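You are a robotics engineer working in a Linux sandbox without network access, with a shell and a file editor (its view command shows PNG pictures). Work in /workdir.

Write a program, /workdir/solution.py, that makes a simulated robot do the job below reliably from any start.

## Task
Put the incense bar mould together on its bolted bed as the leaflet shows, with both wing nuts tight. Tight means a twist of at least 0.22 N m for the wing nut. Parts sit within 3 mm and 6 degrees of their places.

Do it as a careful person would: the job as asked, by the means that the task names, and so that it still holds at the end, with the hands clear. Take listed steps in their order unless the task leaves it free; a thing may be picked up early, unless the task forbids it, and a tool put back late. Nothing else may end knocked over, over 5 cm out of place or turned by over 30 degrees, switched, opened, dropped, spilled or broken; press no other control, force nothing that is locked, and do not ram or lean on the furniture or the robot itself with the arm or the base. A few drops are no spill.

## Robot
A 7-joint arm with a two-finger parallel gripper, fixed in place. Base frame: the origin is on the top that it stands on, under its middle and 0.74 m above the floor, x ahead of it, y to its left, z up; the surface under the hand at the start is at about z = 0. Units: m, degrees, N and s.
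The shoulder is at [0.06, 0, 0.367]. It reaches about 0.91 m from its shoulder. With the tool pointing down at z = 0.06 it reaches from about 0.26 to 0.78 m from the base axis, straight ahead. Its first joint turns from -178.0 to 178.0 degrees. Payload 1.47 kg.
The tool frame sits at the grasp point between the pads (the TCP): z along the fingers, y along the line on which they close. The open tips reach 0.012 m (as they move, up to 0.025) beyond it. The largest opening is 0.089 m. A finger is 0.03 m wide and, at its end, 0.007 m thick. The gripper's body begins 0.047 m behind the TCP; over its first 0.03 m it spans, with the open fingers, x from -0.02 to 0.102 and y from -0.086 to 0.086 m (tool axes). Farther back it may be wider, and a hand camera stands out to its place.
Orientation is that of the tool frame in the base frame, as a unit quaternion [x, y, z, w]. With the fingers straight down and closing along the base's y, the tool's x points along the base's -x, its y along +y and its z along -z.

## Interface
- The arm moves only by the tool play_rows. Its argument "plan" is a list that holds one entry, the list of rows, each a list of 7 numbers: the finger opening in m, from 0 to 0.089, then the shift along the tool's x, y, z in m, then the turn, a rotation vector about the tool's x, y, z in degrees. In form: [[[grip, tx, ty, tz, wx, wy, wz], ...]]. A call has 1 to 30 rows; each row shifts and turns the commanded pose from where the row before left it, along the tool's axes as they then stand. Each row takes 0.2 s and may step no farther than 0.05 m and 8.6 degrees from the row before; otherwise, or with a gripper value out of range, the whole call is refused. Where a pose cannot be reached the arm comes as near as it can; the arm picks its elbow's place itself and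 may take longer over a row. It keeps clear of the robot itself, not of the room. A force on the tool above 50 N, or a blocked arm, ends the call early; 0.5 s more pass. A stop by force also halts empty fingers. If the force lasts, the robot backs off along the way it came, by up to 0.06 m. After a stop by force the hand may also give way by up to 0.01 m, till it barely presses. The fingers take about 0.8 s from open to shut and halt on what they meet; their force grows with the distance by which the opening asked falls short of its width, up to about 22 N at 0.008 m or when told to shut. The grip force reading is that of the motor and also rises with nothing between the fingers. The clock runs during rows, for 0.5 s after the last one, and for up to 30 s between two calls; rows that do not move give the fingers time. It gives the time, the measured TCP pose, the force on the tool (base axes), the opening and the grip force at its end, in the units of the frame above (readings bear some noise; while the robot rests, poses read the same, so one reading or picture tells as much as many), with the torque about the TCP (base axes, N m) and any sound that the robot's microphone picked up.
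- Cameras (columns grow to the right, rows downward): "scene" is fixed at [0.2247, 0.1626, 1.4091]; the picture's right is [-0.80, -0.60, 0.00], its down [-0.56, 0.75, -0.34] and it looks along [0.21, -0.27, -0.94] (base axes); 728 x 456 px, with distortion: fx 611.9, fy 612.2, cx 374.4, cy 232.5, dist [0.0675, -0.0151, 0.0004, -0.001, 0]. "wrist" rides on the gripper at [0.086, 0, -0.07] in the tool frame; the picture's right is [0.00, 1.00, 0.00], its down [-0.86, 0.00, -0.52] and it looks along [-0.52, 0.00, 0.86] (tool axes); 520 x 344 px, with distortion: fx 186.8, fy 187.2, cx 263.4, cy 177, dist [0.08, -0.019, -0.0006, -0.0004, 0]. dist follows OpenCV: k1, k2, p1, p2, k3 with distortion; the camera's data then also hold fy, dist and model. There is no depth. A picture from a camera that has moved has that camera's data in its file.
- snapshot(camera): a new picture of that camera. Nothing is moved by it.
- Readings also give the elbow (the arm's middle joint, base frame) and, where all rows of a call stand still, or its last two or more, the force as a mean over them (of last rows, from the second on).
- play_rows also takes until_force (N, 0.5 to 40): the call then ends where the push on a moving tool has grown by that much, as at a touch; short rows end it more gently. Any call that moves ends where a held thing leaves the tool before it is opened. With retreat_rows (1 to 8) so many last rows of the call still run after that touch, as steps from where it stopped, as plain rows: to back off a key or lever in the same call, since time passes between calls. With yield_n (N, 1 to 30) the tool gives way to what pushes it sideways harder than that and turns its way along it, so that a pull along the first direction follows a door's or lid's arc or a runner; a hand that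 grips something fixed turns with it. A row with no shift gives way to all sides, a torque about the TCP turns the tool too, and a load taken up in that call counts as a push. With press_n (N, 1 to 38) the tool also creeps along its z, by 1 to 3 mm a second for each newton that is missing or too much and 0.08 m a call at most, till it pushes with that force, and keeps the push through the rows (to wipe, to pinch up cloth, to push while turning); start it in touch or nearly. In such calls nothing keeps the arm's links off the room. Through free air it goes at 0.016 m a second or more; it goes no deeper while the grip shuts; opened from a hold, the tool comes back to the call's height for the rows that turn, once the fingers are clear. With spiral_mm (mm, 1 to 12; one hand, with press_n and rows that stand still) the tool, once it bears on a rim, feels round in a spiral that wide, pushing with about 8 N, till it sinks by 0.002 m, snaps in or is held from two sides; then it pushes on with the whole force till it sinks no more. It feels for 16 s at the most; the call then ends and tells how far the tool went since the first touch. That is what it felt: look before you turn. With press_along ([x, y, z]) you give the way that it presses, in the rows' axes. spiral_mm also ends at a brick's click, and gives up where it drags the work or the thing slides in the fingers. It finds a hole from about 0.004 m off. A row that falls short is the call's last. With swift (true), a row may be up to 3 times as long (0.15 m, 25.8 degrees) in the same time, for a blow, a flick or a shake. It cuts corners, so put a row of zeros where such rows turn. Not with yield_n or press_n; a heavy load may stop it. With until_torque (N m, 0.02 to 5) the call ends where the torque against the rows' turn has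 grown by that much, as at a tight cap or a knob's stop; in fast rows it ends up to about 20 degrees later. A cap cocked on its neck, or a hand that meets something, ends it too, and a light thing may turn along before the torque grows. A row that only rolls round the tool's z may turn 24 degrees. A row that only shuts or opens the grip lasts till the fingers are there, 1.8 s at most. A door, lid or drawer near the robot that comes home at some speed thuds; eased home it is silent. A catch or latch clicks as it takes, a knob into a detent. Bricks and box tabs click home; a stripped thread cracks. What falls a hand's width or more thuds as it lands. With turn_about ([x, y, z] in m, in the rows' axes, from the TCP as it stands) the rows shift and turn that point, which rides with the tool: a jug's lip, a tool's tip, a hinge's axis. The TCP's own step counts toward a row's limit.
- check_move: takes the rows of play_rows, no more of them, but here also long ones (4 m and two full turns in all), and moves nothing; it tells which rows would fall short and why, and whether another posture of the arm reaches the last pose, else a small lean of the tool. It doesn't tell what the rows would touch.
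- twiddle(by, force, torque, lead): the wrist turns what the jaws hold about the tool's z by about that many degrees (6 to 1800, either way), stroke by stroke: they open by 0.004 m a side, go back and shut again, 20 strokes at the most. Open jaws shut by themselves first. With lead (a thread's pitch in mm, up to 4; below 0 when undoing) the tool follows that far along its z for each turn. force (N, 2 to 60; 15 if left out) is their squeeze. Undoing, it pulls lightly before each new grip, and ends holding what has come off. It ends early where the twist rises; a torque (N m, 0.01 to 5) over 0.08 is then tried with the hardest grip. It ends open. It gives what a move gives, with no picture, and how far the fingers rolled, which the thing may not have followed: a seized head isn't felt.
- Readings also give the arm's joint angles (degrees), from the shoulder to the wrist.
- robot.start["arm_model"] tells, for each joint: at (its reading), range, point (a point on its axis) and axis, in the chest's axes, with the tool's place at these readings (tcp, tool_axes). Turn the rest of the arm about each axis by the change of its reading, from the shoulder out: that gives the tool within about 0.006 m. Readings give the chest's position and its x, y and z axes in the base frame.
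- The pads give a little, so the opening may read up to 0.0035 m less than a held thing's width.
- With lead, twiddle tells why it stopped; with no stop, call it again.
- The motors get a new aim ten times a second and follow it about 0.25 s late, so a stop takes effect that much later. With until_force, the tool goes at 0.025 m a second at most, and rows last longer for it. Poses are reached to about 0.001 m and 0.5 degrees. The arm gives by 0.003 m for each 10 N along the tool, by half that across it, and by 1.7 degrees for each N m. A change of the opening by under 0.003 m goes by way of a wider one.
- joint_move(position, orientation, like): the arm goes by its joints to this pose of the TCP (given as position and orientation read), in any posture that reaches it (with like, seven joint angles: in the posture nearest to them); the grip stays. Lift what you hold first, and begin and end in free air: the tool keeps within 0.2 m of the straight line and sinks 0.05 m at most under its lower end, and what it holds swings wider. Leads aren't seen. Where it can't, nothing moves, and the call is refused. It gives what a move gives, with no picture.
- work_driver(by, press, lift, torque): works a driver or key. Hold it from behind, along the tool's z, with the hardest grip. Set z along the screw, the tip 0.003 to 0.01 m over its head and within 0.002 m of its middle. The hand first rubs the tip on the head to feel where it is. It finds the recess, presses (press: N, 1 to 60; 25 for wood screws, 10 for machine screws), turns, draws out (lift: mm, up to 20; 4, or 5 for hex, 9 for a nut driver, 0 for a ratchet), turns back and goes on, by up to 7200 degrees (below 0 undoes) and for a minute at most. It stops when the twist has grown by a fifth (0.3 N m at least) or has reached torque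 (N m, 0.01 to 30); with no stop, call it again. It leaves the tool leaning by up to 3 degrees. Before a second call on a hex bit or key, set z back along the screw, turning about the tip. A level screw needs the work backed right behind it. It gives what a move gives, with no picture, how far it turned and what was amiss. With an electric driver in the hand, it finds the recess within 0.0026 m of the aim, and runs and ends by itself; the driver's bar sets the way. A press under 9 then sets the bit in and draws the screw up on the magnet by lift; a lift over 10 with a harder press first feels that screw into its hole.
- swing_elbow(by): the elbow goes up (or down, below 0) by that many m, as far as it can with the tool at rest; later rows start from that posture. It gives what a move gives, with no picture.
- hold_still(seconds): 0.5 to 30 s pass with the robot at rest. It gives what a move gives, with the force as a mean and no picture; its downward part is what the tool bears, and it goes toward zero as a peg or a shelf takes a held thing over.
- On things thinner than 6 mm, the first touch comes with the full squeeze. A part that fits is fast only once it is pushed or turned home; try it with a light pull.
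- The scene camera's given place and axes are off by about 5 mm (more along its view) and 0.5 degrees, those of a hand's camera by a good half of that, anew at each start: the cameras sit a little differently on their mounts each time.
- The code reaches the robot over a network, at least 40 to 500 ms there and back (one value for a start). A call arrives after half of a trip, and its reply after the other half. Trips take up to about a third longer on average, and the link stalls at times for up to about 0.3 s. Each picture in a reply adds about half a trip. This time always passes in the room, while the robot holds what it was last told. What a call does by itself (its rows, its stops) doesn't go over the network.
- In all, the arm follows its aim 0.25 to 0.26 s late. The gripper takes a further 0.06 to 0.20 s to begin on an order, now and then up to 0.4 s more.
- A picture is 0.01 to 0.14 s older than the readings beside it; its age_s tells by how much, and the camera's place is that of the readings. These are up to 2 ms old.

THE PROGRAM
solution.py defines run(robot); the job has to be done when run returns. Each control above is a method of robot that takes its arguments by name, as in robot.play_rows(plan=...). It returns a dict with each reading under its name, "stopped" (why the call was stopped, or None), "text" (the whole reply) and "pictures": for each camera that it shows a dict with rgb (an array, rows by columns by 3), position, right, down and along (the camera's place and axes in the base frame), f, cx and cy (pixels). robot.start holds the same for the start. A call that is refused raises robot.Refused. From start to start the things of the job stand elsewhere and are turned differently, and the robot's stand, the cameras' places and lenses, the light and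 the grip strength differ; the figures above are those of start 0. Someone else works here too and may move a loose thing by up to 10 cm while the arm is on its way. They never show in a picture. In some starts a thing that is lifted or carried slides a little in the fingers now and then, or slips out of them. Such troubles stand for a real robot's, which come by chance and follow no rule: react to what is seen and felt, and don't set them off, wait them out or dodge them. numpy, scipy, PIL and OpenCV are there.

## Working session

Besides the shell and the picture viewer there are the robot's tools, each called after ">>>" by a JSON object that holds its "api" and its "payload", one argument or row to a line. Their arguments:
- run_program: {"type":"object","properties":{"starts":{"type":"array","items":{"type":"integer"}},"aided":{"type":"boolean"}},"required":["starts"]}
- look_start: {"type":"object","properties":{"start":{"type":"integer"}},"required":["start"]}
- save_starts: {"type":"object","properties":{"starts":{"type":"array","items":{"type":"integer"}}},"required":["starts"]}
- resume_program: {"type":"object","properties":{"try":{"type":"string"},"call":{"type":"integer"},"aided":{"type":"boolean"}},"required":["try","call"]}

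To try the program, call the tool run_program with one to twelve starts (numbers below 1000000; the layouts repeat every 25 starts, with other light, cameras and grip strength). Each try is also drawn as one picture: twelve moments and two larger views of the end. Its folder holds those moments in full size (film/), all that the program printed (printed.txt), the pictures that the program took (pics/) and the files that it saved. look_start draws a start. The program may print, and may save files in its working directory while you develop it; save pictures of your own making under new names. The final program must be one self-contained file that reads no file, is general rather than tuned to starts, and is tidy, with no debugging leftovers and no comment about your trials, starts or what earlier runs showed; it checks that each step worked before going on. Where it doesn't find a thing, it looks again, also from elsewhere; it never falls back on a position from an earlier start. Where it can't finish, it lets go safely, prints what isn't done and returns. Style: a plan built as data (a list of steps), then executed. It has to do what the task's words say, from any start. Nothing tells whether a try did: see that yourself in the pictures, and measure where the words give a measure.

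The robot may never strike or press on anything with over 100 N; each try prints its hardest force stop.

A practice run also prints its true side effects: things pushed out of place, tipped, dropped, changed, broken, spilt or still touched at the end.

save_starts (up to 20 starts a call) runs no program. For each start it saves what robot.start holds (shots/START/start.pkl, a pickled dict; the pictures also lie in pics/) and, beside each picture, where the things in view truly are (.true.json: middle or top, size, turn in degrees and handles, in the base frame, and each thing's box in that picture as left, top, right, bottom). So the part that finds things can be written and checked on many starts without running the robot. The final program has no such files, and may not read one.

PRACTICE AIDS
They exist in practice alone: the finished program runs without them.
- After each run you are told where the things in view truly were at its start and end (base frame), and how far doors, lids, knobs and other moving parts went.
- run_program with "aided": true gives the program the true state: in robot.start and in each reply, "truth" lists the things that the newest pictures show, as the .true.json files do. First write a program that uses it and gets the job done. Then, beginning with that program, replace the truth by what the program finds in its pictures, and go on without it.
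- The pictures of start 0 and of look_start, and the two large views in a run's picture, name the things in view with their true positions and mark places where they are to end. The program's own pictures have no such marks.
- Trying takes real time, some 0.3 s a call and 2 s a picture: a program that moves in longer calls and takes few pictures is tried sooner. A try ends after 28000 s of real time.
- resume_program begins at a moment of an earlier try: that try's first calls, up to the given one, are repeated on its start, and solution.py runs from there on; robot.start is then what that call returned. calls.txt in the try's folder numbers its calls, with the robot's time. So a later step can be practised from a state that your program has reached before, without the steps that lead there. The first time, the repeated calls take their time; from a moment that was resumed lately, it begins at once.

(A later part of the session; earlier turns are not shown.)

```bash
cd /workdir; cat src/i_work.py src/z_run.txt
```

```text
# ---------------------------------------------------------------- taking parts and putting them down

class Handler:
    """Takes parts from wherever they lie, and stands them on free places."""

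    def __init__(self, arm, bench):
        self.arm, self.bench = arm, bench
        self.failed = []        # hand poses that did not work out

    def effort(self, hand, grasp, clouds):
        """How awkward it is to have the hand at this pose, and to go there and away again."""
        cost = max(strain(hand), strain(backed(hand, 0.06))) if lean_of(hand) < STEEPEST else np.inf
        wrist, wide = wrist_of(backed(hand, 0.03))[0], grasp.width + grasp.spare
        if min([wrist[2], *(np.linalg.norm(points - wrist, axis=1).min() for points in clouds)]) < WRIST_RADIUS + 0.012:
            return np.inf
        for opening, T in ((wide, hand), (wide, backed(hand, 0.03)),
                           (grasp.width, hand), (grasp.width, raised(hand, 0.02))):
            if cost < np.inf:
                room = gaps(hand_solids(opening), T, clouds) / MM
                cost += (np.maximum(7 - room, 0) ** 2).sum() / 25 if room.min() > 0.9 else np.inf
        return cost + 6 * sum(distance(hand, T) < 0.012 and angle_between(hand, T) < 12 for T in self.failed)

    def check_place(self, part):
        """Fits a lying part anew with a new picture; forgets it if it is no longer there."""
        shape, view, screens = part.shape, self.arm.look(), self.bench.screens(part.pose, part)
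        if part.views:
            part.views.append(view)
            guess = plainest(shape, fit(shape, part.pose, part.views, ANYHOW, 4, screens).pose)
            found = fit(shape, guess, [view], ANYHOW / 10, 2, screens)
        else:
            guesses = part.pose, best_of(shape, along(part.pose, 6 * MM, 1 * MM), view, screens)
            found = max((fit(shape, T, [view], ON_TABLE, 5, screens) for T in guesses), key=lambda found: found.match)
        if found.match < (0.4 if part.fallen else 0.5) and (found.seen > 0.25 or not part.views):
            self.bench.lose(part, phantom=True)
            raise Setback(f"the {shape.name} is not where it was")
        turned, part.pose = angle_between(part.pose, found.pose), rested(shape, found.pose)
        if turned > 15:
            raise Setback(f"the {shape.name} lies otherwise than it seemed")

    def grip(self, part, grasp):
        """Goes to a part, looking at it on the way, and shuts the fingers on it."""
        arm, shape, goal = self.arm, part.shape, part.pose @ grasp.hand
        points = apply(inv(grasp.hand), shape.skin)
        over = tip_depth(grasp.width) - points[abs(points[:, 0]) < 20 * MM, 2].min() + 5 * MM
        arm.grip = grasp.width + grasp.spare
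        if part.views:      # its pose is less sure, so the fingers open as wide as there is room
            clouds = self.bench.clouds(goal, part)
            arm.grip = max([arm.grip] + [wide for wide in arm.grip + np.array([4, 8, 14]) * MM if wide < WIDEST
                                         and gaps(hand_solids(wide), goal, clouds).min() > 2 * MM])
        self.failed.append(goal)
        self.bench.approach(backed(goal, over + 0.04))
        self.check_place(part)
        if arm.move(backed(part.pose @ grasp.hand, over), step=5 * MM, rest=1, until_force=5):
            raise Setback(f"the hand met something on its way to the {shape.name}")
        self.check_place(part)
        goal = part.pose @ grasp.hand
        arm.settle(backed(goal, over))
        arm.move(backed(arm.hand, -(inv(arm.hand) @ goal)[2, 3]), step=3 * MM, until_force=5)
        if (inv(arm.hand) @ goal)[2, 3] > 3 * MM:
            raise Setback(f"the fingers met something beside the {shape.name}")
        arm.settle(goal)
        arm.set_grip(0)
        if not -3.6 * MM < arm.opening - grasp.width < 1.5 * MM or arm.opening < 1.5 * MM:
            self.bench.lose(part, phantom=arm.opening < 1.5 * MM)
            raise Setback(f"the fingers missed the {shape.name}")
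        self.failed.pop()
        off = as_motion(inv(arm.hand) @ part.pose @ grasp.hand)
        part.held = part.gripped = motion(off * [1, 0, 1, 0, 1, 0]) @ inv(grasp.hand)
        arm.holding = arm.opening

    def take(self, part, grasp):
        self.grip(part, grasp)
        if self.arm.lift(0.018, step=0.005, until_force=15):
            self.failed.append(part.pose @ grasp.hand)
            self.let_go(part, grasp.spare)
            self.bench.lose(part)
            raise Setback(f"the {part.shape.name} is stuck")

    def let_go(self, part, spare):
        part.pose, part.held = self.arm.hand @ part.held, None
        self.arm.set_grip(self.arm.opening + spare)

    def free_place(self, part):
        """A pose of the hand in which it can put the held part down on bare table."""
        arm, bench = self.arm, self.bench
        _, lying = attitude(part.shape, part.held)
        room = ndimage.distance_transform_edt(bench.bare & (bench.relief(part) == 0)) * CELL
        places = []
        for x, y, yaw in itertools.product(range(-300, 400, 25), range(-250, 250, 25), range(0, 360, 20)):
            spot = apply(bench.bed, (x * MM, y * MM, 0)) * [1, 1, 0]
            if room[cells(spot)] > 0.025:
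                T = pose(spot, yaw) @ lying
                hand = T @ inv(part.held)
                (radius, *_, spin, sideways, _, _), free = polar(hand), room[cells(apply(T, part.shape.skin))].min()
                way = distance(hand, arm.hand) / 0.15 + abs(spin - polar(arm.hand)[3]) / 120
                posture = strain(hand) + 4 * abs(sideways) + 20 * max(0.33 - radius, radius - 0.65, 0)
                unchanged = tilt_of(T) > 60 and angle_between(T, part.pose) < 50
                places.append((way + posture + (max(0.05 - free, 0) / 0.012) ** 2 + 4 * unchanged, hand))
        grasp, best, least = Grasp(inv(part.held), arm.opening, 12 * MM, 0), None, np.inf
        for cost, hand in sorted(places, key=lambda place: place[0]):
            if cost >= least:
                break
            cost += self.effort(raised(hand, 3 * MM), grasp, bench.clouds(hand, part))
            if cost < least:
                best, least = hand, cost
        if best is None:
            raise Setback("there is no free place on the table")
        return best

    def put_down(self, part):
        """Stands the held part on a free place, as upright as its grasp allows, and looks at it anew."""
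        arm, hand = self.arm, self.free_place(part)
        self.failed.append(hand)
        self.bench.travel(raised(hand, 0.025), part)
        self.failed.pop()
        arm.lift(hand[2, 3] - arm.hand[2, 3] - 0.5 * MM, step=2 * MM, until_force=4)
        self.let_go(part, 3 * MM)
        arm.set_grip(arm.opening + 10 * MM)
        self.bench.lose(part)
        arm.move(backed(arm.hand, 0.06), step=0.01)

    def topple(self, part):
        """Turns a wall that is held by its long edges over between the fingers, so that they hold its faces.

        With the fingers pointing a little upwards and opened a little, it tips onto the lower pad.
        """
        arm, bench = self.arm, self.bench
        relief, ways = bench.relief(part), []
        for bearing, side in itertools.product(range(-50, 51, 10), (1, -1)):
            outwards = pose(SHOULDER * [1, 1, 0], azimuth(bench.bed) + bearing)
            hand = outwards @ pose((0.42, 0, 0.23), roll=180 + side * 112)
            below = relief[cells(apply(hand, skin(boxes((-110, 110, -60, 60, -330, 60)), 0.01)))]
            ways.append((below.max() + 5 * below.mean() + 0.1 * distance(hand, arm.hand) + abs(bearing) / 2000, hand))
        bench.travel(min(ways, key=lambda way: way[0])[1], part, down=False)
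        x, _, inner = apply(part.held, WALL.middle) - [0, 0, WALL.size[1] / 2]
        arm.set_grip(WALL.size[2] + 6 * MM)
        arm.play([np.zeros(6)] * 3)
        arm.set_grip(0)
        part.held = part.gripped = pose((x, 0, inner + tip_depth(WALL.size[1]) - tip_depth(WALL.size[2])), roll=180)
        arm.holding = WALL.size[1]
        if not 1.5 * MM < arm.opening < 7 * MM:
            raise Setback("the wall did not turn over")

    def relay(self, parts):
        """Moves one of these parts to a free place, on its way to standing upright there; tells whether it could."""
        best, least = None, np.inf
        for part in parts:
            clouds, own = self.bench.clouds(part.pose, part), [apply(part.pose, part.shape.skin)]
            for grasp in sorted([*any_grasps(part), *wing_grasps(part)], key=lambda grasp: grasp.cost):
                if grasp.cost >= least:
                    break
                hand = part.pose @ grasp.hand
                if strain(hand) == np.inf or gaps(hand_solids(grasp.width + 3 * MM), hand, own).min() < 0.6 * MM:
                    continue
                cost = grasp.cost + (2 if can_topple(part.shape, grasp) else attitude(part.shape, inv(grasp.hand))[0])
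                cost += self.effort(hand, grasp, clouds) if cost < least else 0
                if cost < least:
                    best, least = (part, grasp), cost
        if best is None:
            return False
        part, grasp = best
        self.take(part, grasp)
        if can_topple(part.shape, grasp):
            self.topple(part)
        self.put_down(part)
        return True

    def touches(self, part):
        """Random poses of the shut hand with its lowest corner on a part or beside it, and their cost."""
        rng, points = self.bench.rng, apply(part.pose, part.shape.skin)
        clouds, tips = self.bench.clouds(part.pose, part), oblong(-11 * MM, 11 * MM, 5 * MM, tip_depth(0))
        for spot in rng.choice(points[points[:, 2] > points[:, 2].max() - 16 * MM], 1000):
            spot = spot + rng.normal(size=3) * [1, 1, 0] * rng.choice([0, 8 * MM])
            frame = turn(rng.normal(size=3) * [0.4, 0.4, 0]) @ hand_pose((0, 0, 0), rng.uniform(0, 360))
            hand = pose(spot + [0, 0, 2 * MM] - min(apply(frame, tips), key=lambda tip: tip[2])) @ frame
            aside = np.linalg.norm(spot - points.mean(axis=0)) / part.shape.size[0]
            cost = 12 * aside + lean_of(hand) / 10 + self.effort(hand, SHUT, clouds)
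            if cost < np.inf:
                yield cost, hand

    def way_to_drag(self, part):
        """The best pose of the shut hand, its shift towards free room, and whether it hooks behind the part then."""
        points, relief = apply(part.pose, part.shape.skin), self.bench.relief(part)
        room = np.minimum(ndimage.distance_transform_edt(relief == 0) * CELL, 0.03)
        shifts, pulls, ways, fingers = circle(0, 0, 0.04, 0)[1:], [], [], hand_solids(0)[:4]
        for shift in shifts:
            rubs = [relief[cells(points + share * shift)] > points[:, 2].max() - 4 * MM for share in (0.3, 0.6, 1)]
            pulls.append(120 * np.mean(rubs) - room[cells(points + shift)].mean() / (3 * MM))
        for cost, hand in self.touches(part):
            gap = depth_in(fingers, apply(inv(hand), points)).min()
            for shift, pull in zip(shifts, pulls):
                hooked = gap > 0.8 * MM and np.sum(depth_in(fingers, apply(inv(hand), points - 0.4 * shift)) < 0) > 8
                ways += [(cost + pull - 12 * hooked, hand, shift, hooked)] * bool(hooked or gap < 2 * MM)
        clouds = self.bench.clouds(part.pose, part)
        for _, hand, shift, hooked in sorted(ways, key=lambda way: way[0]):
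            if all(self.effort(pose(share * shift) @ hand, SHUT, clouds) < 8 for share in (0.4, 1)):
                return hand, shift, hooked
        return None

    def drag(self, part):
        """Draws a part that cannot be gripped towards free room, with the shut fingertips behind it or on it."""
        arm, way = self.arm, self.way_to_drag(part)
        if way:
            hand, shift, hooked = way
            arm.grip = 0.0
            self.failed.append(pose(shift) @ hand)
            self.bench.approach(backed(raised(hand, 0.016), 0.05))
            arm.move(raised(hand, 0.016), step=5 * MM, until_force=4)
            if arm.lift(-0.017 if hooked else -0.026, step=2 * MM, until_force=3):
                arm.move(pose(shift) @ arm.hand, step=4 * MM, press_n=4, press_along=(-arm.hand[2, :3]).tolist())
            elif hooked:
                arm.move(pose(shift) @ arm.hand, step=4 * MM, until_force=6)
            arm.lift(0.012, until_force=10)
            arm.move(backed(arm.hand, 0.05), step=0.01)
        self.bench.lose(part)

    def regroup(self):
        """After a setback: puts down what is still in the hand, and draws the open fingers back."""
        arm = self.arm
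        for part in [part for part in self.bench.parts if part.held is not None]:
            arm.set_grip(0)
            if arm.opening > 1.5 * MM:
                arm.holding = arm.opening
                self.put_down(part)
                return
            part.pose, part.held = arm.hand @ part.held, None
            self.bench.lose(part)
        if arm.grip == 0 and arm.opening > 1.5 * MM:
            arm.set_grip(arm.opening + 6 * MM)
        arm.move(backed(arm.hand, 0.04), step=0.01, until_force=15)


# ---------------------------------------------------------------- fitting parts

PITCH = 1.25 * MM
THREAD = 8.3 * MM       # how far a nut runs down its stud
TWIST = 0.55            # N m; the reading includes some friction, so it is well over what counts as tight
NUDGES = [(0, 0), (1, 0), (-1, 0), (0, 1), (0, -1), (2, 0), (-2, 0)]


def turns_of(shape, seat):
    """The poses in which a part may sit in this seat."""
    return [seat @ pose(yaw=yaw) for yaw in range(0, 360, shape.period)]


def sits(shape, T, seat):
    return any(distance(T, seat) < 2.8 * MM and angle_between(T, seat) < 4 for seat in turns_of(shape, seat))


def on_stud(T, seat):
    """Whether a nut is on the stud of this seat, at any height."""
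    x, y, z = (inv(seat) @ T)[:3, 3]
    return np.hypot(x, y) < 3 * MM and z > -3 * MM and tilt_of(T) < 12


class Fitter(Handler):
    """Puts parts in their seats."""

    def choose(self, parts, seats, grasps):
        """The best (part, grasp, seat, drop): drop is how far over the seat the fingers have to let go."""
        best, least = None, np.inf
        for part in parts:
            here, there = self.bench.clouds(part.pose, part), self.bench.clouds(seats[0], part)
            for grasp in grasps:
                hand = part.pose @ grasp.hand
                cost = grasp.cost + tilt_of(part.pose) / 12
                cost += self.effort(hand, grasp, here) if cost < least else 0
                for seat in seats if cost < least else ():
                    for drop in np.arange(0, 0.62 * part.shape.entry, 2) * MM:
                        total = cost + drop / (3 * MM) + self.effort(raised(seat @ grasp.hand, drop), grasp, there)
                        if total < least:
                            best, least = (part, grasp, seat, drop), total
                        if total < np.inf:
                            break
        return best

    def fetch(self, shape, seats, grasps):
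        """Takes a part so that it can go into one of these seats, and gives what choose gives.

        If none lies right for that, it lays one anew or makes room round it, and gives None.
        Parts that have fallen come first, since they may be in the way of others.
        """
        bench = self.bench
        bench.search(shape)
        loose = bench.loose(shape)
        fallen = [part for part in loose if part.fallen]
        for parts in (fallen,) if any(map(bench.on_bed, fallen)) else (fallen, loose):
            choice = self.choose([part for part in parts if not (shape is NUT and part.views)], seats, grasps)
            if choice:
                self.take(*choice[:2])
                return choice
            if self.relay(parts):
                return None
        hemmed = max(loose, key=bench.on_bed)
        if not self.relay(bench.neighbours(hemmed)):
            self.drag(hemmed)
        return None

    def check_hold(self, part):
        """Fits the held part anew, since it may have slid in the fingers."""
        view = self.arm.look()
        part.held = inv(view.hand) @ fit_held(part.shape, view.hand @ part.gripped, view).pose

    def lowest(self, part, seat):
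        """How far the held part's lowest point is over its seat."""
        return apply(self.arm.hand @ part.held, corners(part.shape.solids))[:, 2].min() - seat[2, 3]

    def enter(self, part, aim):
        """Brings the part over its pins, slots or studs and a little way into them; tells whether it went in.

        Between the combs one end goes in first, is pushed home lengthwise, and then the other end follows.
        """
        arm, shape = self.arm, part.shape
        rear = -np.sign(part.held[0, 0])
        end = np.array([rear * shape.size[0] / 2, 0, 0]) * shape.slotted
        start = raised(aim, (shape.entry + 3) * MM)
        if shape.slotted:
            start = start @ pose(end - [rear * 2.5 * MM, 0, 0], pitch=rear * 5) @ pose(-end)
        arm.move(start @ inv(part.held), step=0.01, rest=1)
        self.check_hold(part)
        arm.settle(start @ inv(part.held), apply(part.held, end))
        arm.lift((shape.entry - 6) * MM - self.lowest(part, aim), step=1 * MM, until_force=3 if shape.slotted else 5)
        if self.lowest(part, aim) > (shape.entry - 4) * MM:
            return False
        if not shape.slotted:
            return True
        level = raised(aim, self.lowest(part, aim))
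        for shift, pitch, guard in ((1.2, 5, {"until_force": 5}), (0.6, 0, {"until_torque": 0.15})):
            goal = level @ pose(end + [rear * shift * MM, 0, 0], pitch=rear * pitch) @ pose(-end) @ inv(part.held)
            arm.follow(line(arm.hand, goal, 1 * MM, 0.5), **guard)
        return tilt_of(arm.hand @ part.held) < 1.2

    def lower(self, part, seat, drop, free):
        """Feels the part down to its seat, giving way to what pushes it aside; tells whether it got there."""
        arm = self.arm
        drop += max((inv(part.gripped) - inv(part.held))[2, 3] - 2 * MM, 0)     # it may have slid up into the hand
        for _ in range(8):
            left, push = self.lowest(part, seat) - drop + 0.7 * MM, arm.force - free
            if left < 1.2 * MM or push[2] > 10 or np.hypot(*arm.torque[:2]) > 0.2:
                break
            side = np.where(abs(push[:2]) > 3, np.sign(push[:2]), 0) * MM
            arm.move(pose((*side, -min(left, 9 * MM))) @ arm.hand, step=2 * MM, until_force=5)
            if self.lowest(part, seat) - drop + 0.7 * MM > left - 1 * MM:
                break
        return self.lowest(part, seat) < drop + 3 * MM

    def insert(self, part, seat, drop):
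        arm, shape = self.arm, part.shape
        self.bench.travel(raised(seat, shape.entry * MM + 0.016) @ inv(part.held), part)
        self.check_hold(part)
        free, held = arm.force, part.held
        for nudge in NUDGES:
            if self.enter(part, seat @ pose(np.r_[nudge, 0] * MM)) and self.lower(part, seat, drop, free):
                return
            arm.lift((shape.entry + 4) * MM - self.lowest(part, seat), step=0.01, rest=1)
            self.check_hold(part)
            if distance(part.held, held) > 5 * MM or angle_between(part.held, held) > 4:
                break
        raise Setback(f"the {shape.name} does not go in")

    def feels_seated(self, shape, seat):
        """Touches the top of a part in this seat with shut fingers; tells whether it is at the right height."""
        arm = self.arm
        touch = backed(hand_pose(apply(seat, (0, 0, shape.size[2])), yaw_of(arm.hand)), tip_depth(0))
        arm.grip = 0.0
        arm.move(raised(touch, 0.035), step=0.015, rest=3)
        arm.lift(-0.045, step=4 * MM, until_force=4)
        height = arm.hand[2, 3] - touch[2, 3]
        arm.lift(0.03)
        return abs(height) < 2.8 * MM

    def check_seat(self, part, seat):
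        """Makes sure that the part sits in its seat: from two heights, or by touch if it is sunk between walls."""
        shape, views = part.shape, []
        for rise in (0.025, 0.05):
            self.arm.lift(rise, step=0.0125, rest=1)
            views.append(self.arm.look())
        found = fit(shape, seat, views, IN_SEAT, screens=self.bench.screens(seat, part))
        seen = found.match > 0.6 and sits(shape, found.pose, seat)
        if not (self.feels_seated(shape, seat) if shape is RAMMER else seen):
            self.bench.lose(part, phantom=part.fallen)
            raise Setback(f"the {shape.name} does not sit in its place")
        part.pose, part.seat = found.pose if seen else seat, seat

    def filled(self, shape, seat):
        """Whether this seat has its part. One that has fallen right into it may stay there."""
        self.bench.find_lost()
        for part in self.bench.loose(shape):
            if shape is not NUT and sits(shape, part.pose, seat):
                hands = [seat @ grasp.hand for grasp in seating_grasps(shape)[:2]]
                self.bench.approach(min(hands, key=strain), down=False)
                self.check_seat(part, seat)
        return any(part.seat is not None and distance(part.seat, seat) < 1 * MM for part in self.bench.parts)

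    def fill(self, step):
        """Does a step of the plan. A part that lies badly takes several rounds."""
        seat = self.bench.bed @ step.seat
        for _ in range(6):
            if self.filled(step.shape, seat):
                return
            step.method(self, step.shape, seat)
        raise Setback(f"the {step.shape.name} does not come to stand upright")

    def fit_part(self, shape, seat):
        choice = self.fetch(shape, turns_of(shape, seat), seating_grasps(shape))
        if choice:
            part, grasp, seat, drop = choice
            self.insert(part, seat, drop)
            if shape is COMB:   # to the outer end of its play, which leaves most room for the walls
                self.arm.move(pose(-1.3 * MM * seat[:3, 1]) @ self.arm.hand, step=0.5 * MM, until_force=5)
            self.let_go(part, grasp.spare)
            self.check_seat(part, seat)

    # wing nuts

    def caught(self):
        """Whether a light pull shows that the held nut is on its thread."""
        return bool(self.arm.lift(5 * MM, step=1 * MM, until_force=5))

    def start_nut(self, part, seat):
        """Sets the held nut on its stud and starts the thread; half a turn is enough."""
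        arm = self.arm
        for nudge in NUDGES:
            aim = seat @ pose(np.r_[nudge, NUT.entry + 6] * MM) @ inv(part.held)
            self.bench.travel(aim, part)
            arm.settle(aim, part.held[:3, 3])
            arm.lift(-12 * MM, step=1.5 * MM, until_force=4)
            arm.play([[0, 0, 0, 0, 0, 15]] * 12, press_n=5)
            if self.caught():
                return
        raise Setback("the wing nut does not catch its thread")

    def regrip(self, start):
        """Opens the fingers wider than the wings, turns back to this pose and shuts them again."""
        arm = self.arm
        arm.grip, arm.holding = 0.05, 0.0
        angle = wrap(yaw_of(inv(arm.hand) @ start) + 200) - 200
        arm.follow([arm.hand] + [start @ pose(yaw=-angle * k / 8) for k in range(8, -1, -1)], rest=1)
        if distance(arm.hand, start) > 1.2 * MM:
            arm.settle(start)
        arm.set_grip(0)
        if not 1 * MM < arm.opening < 7 * MM:
            raise Setback("the fingers missed the wings")

    def turn_on(self, start, step):
        """Turns clockwise, following the thread, to half a turn from start; tells whether the twist stopped it."""
        done = wrap(yaw_of(inv(start) @ self.arm.hand) - 90) + 90
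        angles = np.linspace(done + 7, 180, int(np.ceil((173 - done) / step)) + 1) if done < 173 else []
        helix = [start @ pose((0, 0, PITCH * angle / 360), angle) for angle in angles]
        return self.arm.follow(helix, until_torque=0.15)

    def tighten(self):
        """Turns on by small steps; tells whether the twist has reached its mark."""
        arm = self.arm
        for count in range(14):
            arm.play([[0, 0, 0, 0, 0, 4], np.zeros(6), np.zeros(6)])
            if arm.torque[2] > TWIST:
                return True
            if count >= 2 and arm.torque[2] < 0.12:
                break
        return False

    def screw_down(self, start, height):
        """Turns the held nut, which is this high over its seat, stroke by stroke until it is tight."""
        for stroke in range(19):
            hand = raised(start, max(height - PITCH * stroke / 2, 0))
            if stroke:
                self.regrip(hand)
            for _ in range(3):
                if not self.turn_on(hand, 23 if hand[2, 3] - start[2, 3] > 2 * MM else 12):
                    break
                if self.tighten():
                    return
        raise Setback("the wing nut does not come tight")

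    def fit_nut(self, shape, seat):
        arm, bench = self.arm, self.bench
        seat = pose(seat[:3, 3], azimuth(seat) + 90)
        grasps = [grasp for grasp in seating_grasps(shape) if grasp.cost == 0]
        part = next((part for part in bench.loose(shape) if on_stud(part.pose, seat)), None)
        if part:
            part.pose, part.views = pose((*seat[:2, 3], part.pose[2, 3]), yaw_of(part.pose)), []
            grasp = min(grasps, key=lambda grasp: abs(wrist_state(part.pose @ grasp.hand)[1]))
            self.grip(part, grasp)
            height = part.pose[2, 3] - seat[2, 3] if self.caught() else None
        else:
            choice = self.fetch(shape, [raised(seat, THREAD)], grasps)
            if not choice:
                return
            part, grasp, height = *choice[:2], None
        seat = min(turns_of(shape, seat), key=lambda seat: wrist_state(seat @ grasp.hand)[1])
        if height is None:
            self.start_nut(part, seat)
        part.pose, part.held = seat, None
        try:
            self.screw_down(seat @ grasp.hand, THREAD if height is None else height)
        except Setback:
            bench.lose(part)
            raise
        seat = pose(seat[:3, 3], yaw_of(arm.hand))
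        arm.set_grip(0.03)
        self.check_seat(part, seat)


# ---------------------------------------------------------------- the job

@dataclass
class Step:
    title: str
    shape: Shape
    seat: np.ndarray
    method: callable = Fitter.fit_part


def seat_at(x, y, z, yaw=0):
    """A pose on the bed, whose origin is under its middle and whose x runs along it."""
    return pose(np.array([x, y, z]) * MM, yaw)


PLAN = [Step("liner on the pins", LINER, seat_at(0, 0, 12)),
        Step("first end comb, teeth inwards", COMB, seat_at(95, 0, 18, 90)),
        Step("second end comb, teeth inwards", COMB, seat_at(-95, 0, 18, -90)),
        Step("first wall in its slots", WALL, seat_at(0, -9, 18)),
        Step("second wall in its slots", WALL, seat_at(0, 9, 18)),
        Step("third wall in its slots", WALL, seat_at(0, -27, 18)),
        Step("fourth wall in its slots", WALL, seat_at(0, 27, 18)),
        Step("first rammer between the walls", RAMMER, seat_at(0, -18, 18)),
        Step("second rammer between the walls", RAMMER, seat_at(0, 18, 18)),
        Step("third rammer between the walls", RAMMER, seat_at(0, 0, 18)),
        Step("press bar on the studs", BAR, seat_at(0, 0, 75.7, 90)),
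        Step("first wing nut, tight", NUT, seat_at(0, 56, 87.7), Fitter.fit_nut),
        Step("second wing nut, tight", NUT, seat_at(0, -56, 87.7), Fitter.fit_nut)]
ATTEMPTS = 10


def persist(fitter, action, *arguments):
    """Tries an action, and again after each setback. A fit that fails in its arithmetic is one too."""
    for attempt in range(ATTEMPTS):
        try:
            if attempt:
                fitter.regroup()
            return action(*arguments)
        except (Setback, ValueError, cv2.error) as setback:
            print(f"Setback: {setback}.")
    raise Impasse("there were too many setbacks")


def withdraw(fitter):
    """Leaves the hand empty, open and clear of everything."""
    fitter.regroup()
    fitter.arm.grip = WIDEST / 2
    fitter.arm.lift(max(0.25 - fitter.arm.hand[2, 3], 0), rest=2)


def run(robot):
    arm = Arm(robot)
    fitter = Fitter(arm, Bench(arm))
    to_do = list(PLAN)
    try:
        persist(fitter, fitter.bench.take_stock)
        while to_do:
            persist(fitter, fitter.fill, to_do[0])
            print(f"Done: {to_do.pop(0).title}.")
    except Impasse as impasse:
        print(f"Stopped, since {impasse}. Not done: {'; '.join(step.title for step in to_do)}.")
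    try:
        persist(fitter, withdraw, fitter)
    except Impasse:
        print("The hand could not be drawn clear.")
```

```bash
cd /workdir; cat src/a_base.py src/b_shapes.py src/h_grasp.py
```

```text
"""Assembles the incense bar mould on its bolted bed, in the order of its leaflet.

All seeing is done with the wrist camera: known shapes are fitted to its pictures, on the
table, in the fingers and again in their seats. Poses are 4x4 matrices in metres; the
drawings of the parts and of the hand are in millimetres.
"""
import itertools
from dataclasses import dataclass, field

import cv2
import numpy as np
from scipy import ndimage
from scipy.optimize import least_squares
from scipy.spatial import cKDTree
from scipy.spatial.transform import Rotation

MM = 0.001
UP = np.array([0.0, 0.0, 1.0])


class Setback(Exception):
    """A step went wrong in a way that another attempt may mend."""


class Impasse(Exception):
    """A step cannot be done."""


# ---------------------------------------------------------------- poses

def pose(xyz=(0, 0, 0), yaw=0.0, pitch=0.0, roll=0.0):
    T = np.eye(4)
    T[:3, :3] = Rotation.from_euler("ZYX", [yaw, pitch, roll], degrees=True).as_matrix()
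    T[:3, 3] = xyz
    return T


def motion(v):
    """The pose for a shift v[:3] (m) and a rotation vector v[3:] (rad)."""
    T = np.eye(4)
    T[:3, :3] = Rotation.from_rotvec(v[3:6]).as_matrix()
    T[:3, 3] = v[:3]
    return T


def as_motion(T):
    return np.r_[T[:3, 3], Rotation.from_matrix(T[:3, :3]).as_rotvec()]


def inv(T):
    return np.linalg.inv(T)


def apply(T, points):
    return np.asarray(points) @ T[:3, :3].T + T[:3, 3]


def raised(T, dz):
    return pose((0, 0, dz)) @ T


def yaw_of(T):
    return np.degrees(np.arctan2(T[1, 0], T[0, 0]))


def tilt_of(T):
    """The angle between a pose's z and the upright."""
    return np.degrees(np.arccos(np.clip(T[2, 2], -1, 1)))


def wrap(angle, period=360.0):
    return (angle + period / 2) % period - period / 2


def angle_between(A, B):
    return np.degrees(np.linalg.norm(as_motion(inv(A) @ B)[3:]))


def distance(A, B):
    return np.linalg.norm(A[:3, 3] - B[:3, 3])


def swing(a, b):
    """The shortest turn that brings the unit vector a onto b, as a rotation vector."""
    axis = np.cross(a, b)
    sine = np.linalg.norm(axis)
    return axis * np.arctan2(sine, np.dot(a, b)) / max(sine, 1e-12)


def turn(vector):
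    return motion(np.r_[0, 0, 0, vector])


def backed(hand, gap):
    """The hand's pose, drawn back along its fingers."""
    return hand @ pose((0, 0, -gap))


def hand_pose(xyz, yaw, lean=0.0):
    """Fingers down, the camera's side towards yaw; a lean swings the tips to that side."""
    return pose(xyz, yaw, -lean, 180.0)


# ---------------------------------------------------------------- drawings (mm)

def boxes(*spans):
    """Boxes given as (x0, x1, y0, y1, z0, z1), as an array of low and high corners in metres."""
    return np.sort(np.array(spans, float).reshape(-1, 3, 2), axis=2).transpose(0, 2, 1) * MM


def circle(x, y, radius, z, count=12):
    """A closed line, anticlockwise from above; a negative radius makes it run the other way."""
    turns = np.sign(radius) * np.linspace(0, 2 * np.pi, count + 1)
    return np.c_[x + abs(radius) * np.cos(turns), y + abs(radius) * np.sin(turns), np.full(count + 1, z)]


def depth_in(solids, points):
    """How far each point lies outside the nearest of these boxes; below zero inside one."""
    q = abs(points[:, None] - solids.mean(axis=1)) - (solids[:, 1] - solids[:, 0]) / 2
    return (np.linalg.norm(np.maximum(q, 0), axis=2) + np.minimum(q.max(axis=2), 0)).min(axis=1)


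def blocked(solids, eye, points):
    """Whether one of the boxes stands between the eye and each point."""
    rays = points - eye
    t = (solids - eye)[None] / np.where(abs(rays) < 1e-9, 1e-9, rays)[:, None, None]
    enter, leave = t.min(axis=2).max(axis=2), t.max(axis=2).min(axis=2)
    end = 1 - 1.5 * MM / np.linalg.norm(rays, axis=1)[:, None]
    return ((enter < leave) & (leave > 0) & (enter < end)).any(axis=1)


def corners(solids):
    return np.array([np.where(pick, high, low) for low, high in solids for pick in np.ndindex(2, 2, 2)])


def skin(solids, pitch=5 * MM):
    """Points all over the surfaces of these boxes."""
    points = []
    for low, high in solids:
        axes = [np.linspace(a, b, int(np.ceil((b - a) / pitch)) + 1) for a, b in zip(low, high)]
        grid = np.stack(np.meshgrid(*axes), -1).reshape(-1, 3)
        points.append(grid[((grid == low) | (grid == high)).any(axis=1)])
    return np.vstack(points)


def tip_depth(opening):
    """How far the fingertips reach beyond the TCP; they swing on links."""
    link = 56.7 * MM
    return 25.5 * MM - link + np.sqrt(link ** 2 - (opening / 2 - 8 * MM) ** 2)


def hand_solids(opening):
    """The fingers, their links, the gripper's body and the camera, in the tool frame."""
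    w, tip = max(opening, 0.0) / 2 / MM, tip_depth(opening) / MM
    finger = [(15, w, w + 7, 15, 0), (15, w, w + 13, 42, 15), (17, w, w + 19, 60, 42),
              (20, w - np.clip(w / 3 - 3, 0, 6), w + 30, 75, 55), (20, w, 0.73 * w + 54, 105, 59)]
    return boxes(*[(-x, x, side * y0, side * y1, tip - z0, tip - z1)
                   for x, y0, y1, z0, z1 in finger for side in (1, -1)],
                 (-27, 27, -52, 52, -80, -47), (-42, 42, -52, 52, -290, -80), (-58, -30, -30, 30, -125, -85),
                 (76, 112, -16, 16, -108, -66), (38, 90, -12, 12, -135, -90))


SHOULDER = np.array([0.06, 0.0, 0.367])
STAND = boxes((-140, 150, -135, 220, 57, 110), (-100, 100, -100, 100, 0, 57))
WIDEST = 0.089

BOLT_RADIUS = 6.5 * MM
BOLTS = np.array([(x, y, 15.0) for x in (113, -113) for y in (60.5, -60.5)]) * MM
PIN_TIPS = np.array([(x, y, 40.3) for x in (99, -99) for y in (18, -18)]) * MM
COLLARS = np.array([(0, 56, 75), (0, -56, 75)]) * MM
PLATE = boxes((-125, 125, -72.5, 72.5, 0, 12))
POSTS = boxes(*[(x - 6, x + 6, y - 6, y + 6, 10, z) for x, y, z in BOLTS / MM],
              *[(x - 2.5, x + 2.5, y - 2.5, y + 2.5, 10, z) for x, y, z in PIN_TIPS / MM],
              *[(-7.5, 7.5, y - 7.5, y + 7.5, 10, z) for _, y, z in COLLARS / MM],
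              *[(-4, 4, y - 4, y + 4, z, 97.5) for _, y, z in COLLARS / MM])
REST = boxes((-62, 62, -25, 25, -14, -1))


def rack_solids(y0, y1):
    """The rack's floor and its two rows of pegs, from y0 to y1."""
    return boxes((-65, 65, y0, y1, 0, 8), (42, 62, y0, y1, 8, 18), (-62, -42, y0, y1, 8, 18))


def oblong(x0, x1, half, z):
    """The outline of a level face from x0 to x1."""
    return [(x0, -half, z), (x1, -half, z), (x1, half, z), (x0, half, z), (x0, -half, z)]


def both_ends(*lines):
    return [np.array(line) * flip for line in lines for flip in ([1, 1, 1], [-1, -1, 1])]


def top(*lines):
    return [((0, 0, 1), line) for line in lines]


def bottom(*lines):
    return [((0, 0, -1), line[::-1]) for line in lines]


def flank(y, *right):
    """The face at this y, from the right half (x, z) of its outline, which runs upwards."""
    line = [(x, y, z) for x, z in right] + [(-x, y, z) for x, z in right[::-1]] + [(right[0][0], y, right[0][1])]
    return [((0, np.sign(y), 0), line[::-1] if y > 0 else line)]


def flanks(half, *right):
    return flank(half, *right) + flank(-half, *right)


def comb_plan(z, slot):
    line = [(-36, -12), (36, -12), (36, 12)]
    for x in (27, 9, -9, -27):
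        line += [(x + slot / 2, 12), (x + slot / 2, 4), (x - slot / 2, 4), (x - slot / 2, 12)]
    return [(x, y, z) for x, y in line + [(-36, 12), (-36, -12)]], circle(18, -4, -3.5, z), circle(-18, -4, -3.5, z)


def comb_teeth():
    tooth = np.array(flank(12, (6.5, 0), (6.5, 24), (5.2, 30))[0][1])
    return [((0, 1, 0), np.clip(tooth + (x, 0, 0), -36, 36)) for x in (-36, -18, 0, 18, 36)]


def wings():
    blade = [(8.2, 3), (11.5, 3), (20.3, 14), (20.3, 18.7), (17.5, 21.3), (12.5, 21.3), (8.2, 13)]
    lines = [[(x, -2.1, z) for x, z in blade], [(-x, -2.1, z) for x, z in blade[::-1]],
             [(-4, -7.8, 0), (4, -7.8, 0)], [(4, -7.8, 11.3), (-4, -7.8, 11.3)]]
    return [((0, -side, 0), np.array(line) * [side, side, 1]) for line in lines for side in (1, -1)]


@dataclass(eq=False)
class Shape:
    """A kind of thing. Its origin is the middle of its underside, and x runs along it."""
    name: str
    paint: tuple            # colour of a face that looks up, where the table is (100, 100, 100)
    solids: np.ndarray
    faces: list             # (normal, outline); outlines run anticlockwise, seen from outside
    blocks: np.ndarray = None   # what the fingers may take it by, if not its solids
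    levels: tuple = (0,)    # heights at which it may stand at first
    period: int = 180       # the turn about z after which it looks the same
    reversible: bool = False    # whether it is the same upside down
    lax: float = 0          # the tilt from which it still falls upright
    width: float = 0        # across y, where the fingers take it to its seat
    spare: float = 0        # how much wider they open on their way
    tips: tuple = (0,)      # how far above its underside the fingertips may be then
    offsets: tuple = (0,)   # and how far along it from its middle
    entry: float = 0        # how far above its seat it meets the pins, slots or studs
    slotted: bool = False   # whether it has to go in between the two combs

    def __post_init__(self):
        points, tangents, normals = [], [], []
        for normal, line in self.faces:
            for a, b in itertools.pairwise(np.array(line, float)):
                length = np.linalg.norm(b - a)
                count = max(1, round(length / (1.2 if length < 20 else 3.0)))
                points += [a + (b - a) * (k + 0.5) / count for k in range(count)]
                tangents += [(b - a) / length] * count
                normals += [normal] * count
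        self.rim, self.tangents, self.normals = np.array(points) * MM, np.array(tangents), np.array(normals, float)
        self.inward = np.cross(self.normals, self.tangents)
        lengthwise = abs(self.tangents[:, 0]) > 0.7
        self.blocks = self.solids if self.blocks is None else self.blocks
        self.size = np.ptp(corners(self.solids), axis=0)
        self.middle = corners(self.solids[:1]).mean(axis=0)
        self.sides, self.weight, outlines = np.unique(self.normals, axis=0), np.ones(len(self.rim)), []
        for normal in self.sides:
            face = (self.normals == normal).all(axis=1)
            self.weight[face & ~lengthwise] = max(1.0, 0.4 * (face & lengthwise).sum() / (face & ~lengthwise).sum())
            share = np.cumsum(self.weight * face)
            few = np.searchsorted(share, (np.arange(40) + 0.5) / 40 * share[-1])
            outlines.append(np.vstack([self.rim[few] - self.middle, self.tangents[few]]))
        self.outlines = np.array(outlines, np.float32)     # for each side: 40 points of its rim, then their tangents
        self.skin = skin(self.solids, max(4 * MM, self.size[0] / 40))


LINER = Shape("liner", (185, 180, 171), boxes((-110, 110, -30, 30, 0, 6)),
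              top(oblong(-110, 110, 30, 6), *both_ends(circle(99, 18, -3.5, 6), circle(99, -18, -3.5, 6))),
              levels=(14, 0), reversible=True, lax=25,
              width=60, spare=16, tips=(-1, 1.2), offsets=(36, 45, 60, -36), entry=28.5)
COMB = Shape("end comb", (72, 95, 135), boxes((-36, 36, -12, 12, 0, 30)),
             top(*comb_plan(30, 7.6)) + bottom(*comb_plan(0, 5)) + flank(-12, (36, 0), (36, 30)) + comb_teeth(),
             period=360, lax=12, width=24, spare=14, tips=(13, 19), offsets=(0, 18, -18), entry=22.5)
WALL = Shape("wall", (175, 170, 163), boxes((-90, 90, -2, 2, 0, 30)),
             top(oblong(-89, 89, 2, 30)) + flanks(2, (90, 0), (90, 30)),
             levels=(8,), reversible=True,
             width=4, spare=10, tips=(17, 21), offsets=(0, 12, 28, 45), entry=30, slotted=True)
RAMMER = Shape("rammer", (152, 118, 78),
               boxes((-82, 82, -6.5, 6.5, 0, 22), (-24, 24, -6.5, 6.5, 22, 26), (-18, 18, -6.5, 6.5, 26, 47)),
               top(oblong(-18, 18, 6.5, 47), *both_ends([(18, -6.5, 30), *oblong(30, 82, 6.5, 22)[:4], (18, 6.5, 30)]))
               + flanks(6.5, (82, 0), (82, 22), (30, 22), (18, 30), (18, 47)) + bottom(oblong(-82, 82, 6.5, 0)),
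               levels=(8, 0), width=13, spare=12, tips=(34,), entry=30, slotted=True)
BAR = Shape("press bar", (138, 65, 59), boxes((-72, 72, -15, 15, 0, 12)),
            top(oblong(-72, 72, 15, 12), *both_ends(circle(56, 0, -4.8, 12))) + flanks(15, (72, 0), (72, 12)),
            reversible=True, lax=45, width=30, spare=14, tips=(2.5,), offsets=(0, 15, -15, 30, -30), entry=22.5)
NUT = Shape("wing nut", (165, 140, 75),
            boxes((-7, 7, -7, 7, 0, 11), (9, 20, -2.1, 2.1, 6, 21), (-20, -9, -2.1, 2.1, 6, 21)),
            top(circle(0, 0, -4.45, 11.3, 16),
                *both_ends(circle(0, 0, 8.25, 11.3, 24)[2:11], oblong(12, 17.5, 2.1, 21.3)))
            + wings() + bottom(circle(0, 0, -4.45, 0, 16), *both_ends(circle(0, 0, 8.25, 0, 24)[2:11]),
                               *both_ends([(9, -2.1, 3), (20, -2.1, 14), (20, 2.1, 14), (9, 2.1, 3)])),
            blocks=boxes((-5, 5, -8.2, 8.2, 0, 11), (-20.5, 20.5, -2.1, 2.1, 12, 20)),
            lax=30, width=4.2, spare=14, tips=(13,), entry=10.5)
LEAFLET = Shape("leaflet", (165, 160, 152),
                boxes(*[(-210, 210, 0.53 * z + 1, 0.53 * z + 3, z - 11, z) for z in range(11, 265, 11)]),
                top([(-210, 140, 264), (-210, 0, 0), (210, 0, 0), (210, 140, 264)]), period=360)


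# ---------------------------------------------------------------- ways to hold a part

STEEPEST = 66           # degrees by which the fingers may lean when they take or put down a part


@dataclass
class Grasp:
    hand: np.ndarray    # the hand's pose in the part's frame
    width: float
    spare: float        # how much wider the fingers open on their way
    cost: float


SHUT = Grasp(None, 0, 0, 0)     # the empty hand, when it pushes


def lean_of(hand):
    return 180 - tilt_of(hand)


def seating_grasps(shape):
    """The ways to hold a part from above, as it is held on its way into its seat; the plainest first."""
    ways = []
    for lean, (rank, offset), (depth, tips), flip in itertools.product(
            (0, 15, -15, 30, -30, 45), enumerate(shape.offsets), enumerate(shape.tips), (0, 180)):
        dip = 15 * np.sin(np.radians(lean))
        hand = hand_pose(np.array([offset + dip, 0, tips + abs(dip)]) * MM, 0, lean)
        ways.append(Grasp(pose(yaw=flip) @ backed(hand, tip_depth(shape.width * MM)),
                          shape.width * MM, shape.spare * MM, abs(lean) / 12 + 0.3 * rank + depth))
    return sorted(ways, key=lambda way: way.cost)


def pinches(shape, low, high, axis):
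    """The ways to hold a block of a part between its two faces across this axis."""
    width = high[axis] - low[axis]
    spans = [np.arange(a + 0.5 * MM, b, 1 * MM) for a, b in zip(low, high)]
    spans[axis] = (low[axis] + high[axis]) / 2
    face = np.stack(np.meshgrid(*spans), -1).reshape(-1, 3)
    for side, angle in itertools.product((1, -1), np.radians(np.arange(0, 360, 15))):
        y = side * np.eye(3)[axis]
        z = np.roll([0, np.cos(angle), np.sin(angle)], axis)
        frame = pose(np.where(y == 0, shape.middle, spans[axis]))
        frame[:3, :3] = np.column_stack([np.cross(y, z), y, z])
        yield frame, width, apply(inv(frame), face)


def any_grasps(part):
    """All ways to hold a part as it lies; those that grip most of it, nearest its middle, cost least."""
    shape, offsets = part.shape, np.array([0, 6, -6, 12, -12, 20, -20, 30, -30, 45, -45, 62, -62]) * MM
    for (low, high), axis in itertools.product(shape.blocks, range(3)):
        if high[axis] - low[axis] > WIDEST - 0.012:
            continue
        for frame, width, face in pinches(shape, low, high, axis):
            lean = lean_of(part.pose @ frame)
            for offset in offsets if lean < STEEPEST else ():
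                strip = face[abs(face[:, 0] - offset) < 15 * MM]
                for bite in np.array([22, 16, 11, 7, 4.5, 2.5]) * MM if len(strip) else ():
                    depth = strip[:, 2].min() + bite
                    touch = strip[strip[:, 2] < depth]
                    if len(touch) >= 25 and bite < np.ptp(strip[:, 2]) + 5 * MM:
                        hand = frame @ pose((offset, 0, depth - tip_depth(width)))
                        cost = (lean / 35) ** 2 + abs(touch[:, 0].mean()) / 0.02 + 100 / len(touch) + 5 * MM / bite
                        yield Grasp(hand, width, 12 * MM, cost)
                        yield Grasp(hand, width, 6 * MM, cost + 2)


def wing_grasps(part):
    """The way to hold a nut that lies on its side, with one wing down: by both wing tips, with level fingers."""
    if part.shape is NUT and abs(part.pose[2, 1]) > 0.7:
        tips = apply(part.pose, np.array([(20, 0, 16.5), (-20, 0, 16.5)]) * MM)
        level = max(tips[:, 2].min() - 2 * MM, 1.1 * MM) + tip_depth(NUT.size[0])
        hand = hand_pose((*tips.mean(axis=0)[:2], level), np.degrees(np.arctan2(part.pose[1, 2], part.pose[0, 2])))
        yield Grasp(inv(part.pose) @ hand @ pose((8 * MM, 0, 0)), 41 * MM, 12 * MM, 0)


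def can_topple(shape, grasp):
    """Whether this is a wall held by its two long edges, near its middle."""
    return shape is WALL and abs(grasp.hand[1, 2]) > 0.99 and abs(grasp.hand[0, 3]) < 8 * MM and grasp.width > 0.02


def attitude(shape, held):
    """How best to put down a part that is held like this: the cost, and its pose over the table's origin.

    It is stood upright, or nearly so, if the hand can lean that far; else it is laid on its side or let fall onto it.
    """
    wrist, ways = -held[2, :3], [(np.inf, None)]
    wrong, tipping = (0, 0) if shape.reversible else (40, 45)
    for up, cost, lax in ((UP, 0, shape.lax), (-UP, wrong, shape.lax),
                          ((0, 1, 0), 10, tipping), ((0, -1, 0), 10, tipping)):
        towards = swing(up, wrist)
        lean = np.degrees(np.linalg.norm(towards))
        eased = np.clip(lean - 45, 0, lax)
        if lean - eased < STEEPEST:
            T = turn(swing(apply(turn(towards * eased / max(lean, 1e-9)), up), UP + [1e-6, 0, 0]))
            lowest = apply(T, corners(shape.solids))[:, 2].min()
            fall = max(lowest - apply(T @ inv(held), corners(hand_solids(0.03)))[:, 2].min() + 1 * MM, 0)
            shift = np.r_[-apply(T, shape.middle)[:2], fall - lowest]
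            ways.append((cost + ((lean - eased) / 35) ** 2 + eased / 10 + fall / (1.5 * MM), pose(shift) @ T))
    return min(ways, key=lambda way: way[0])
```

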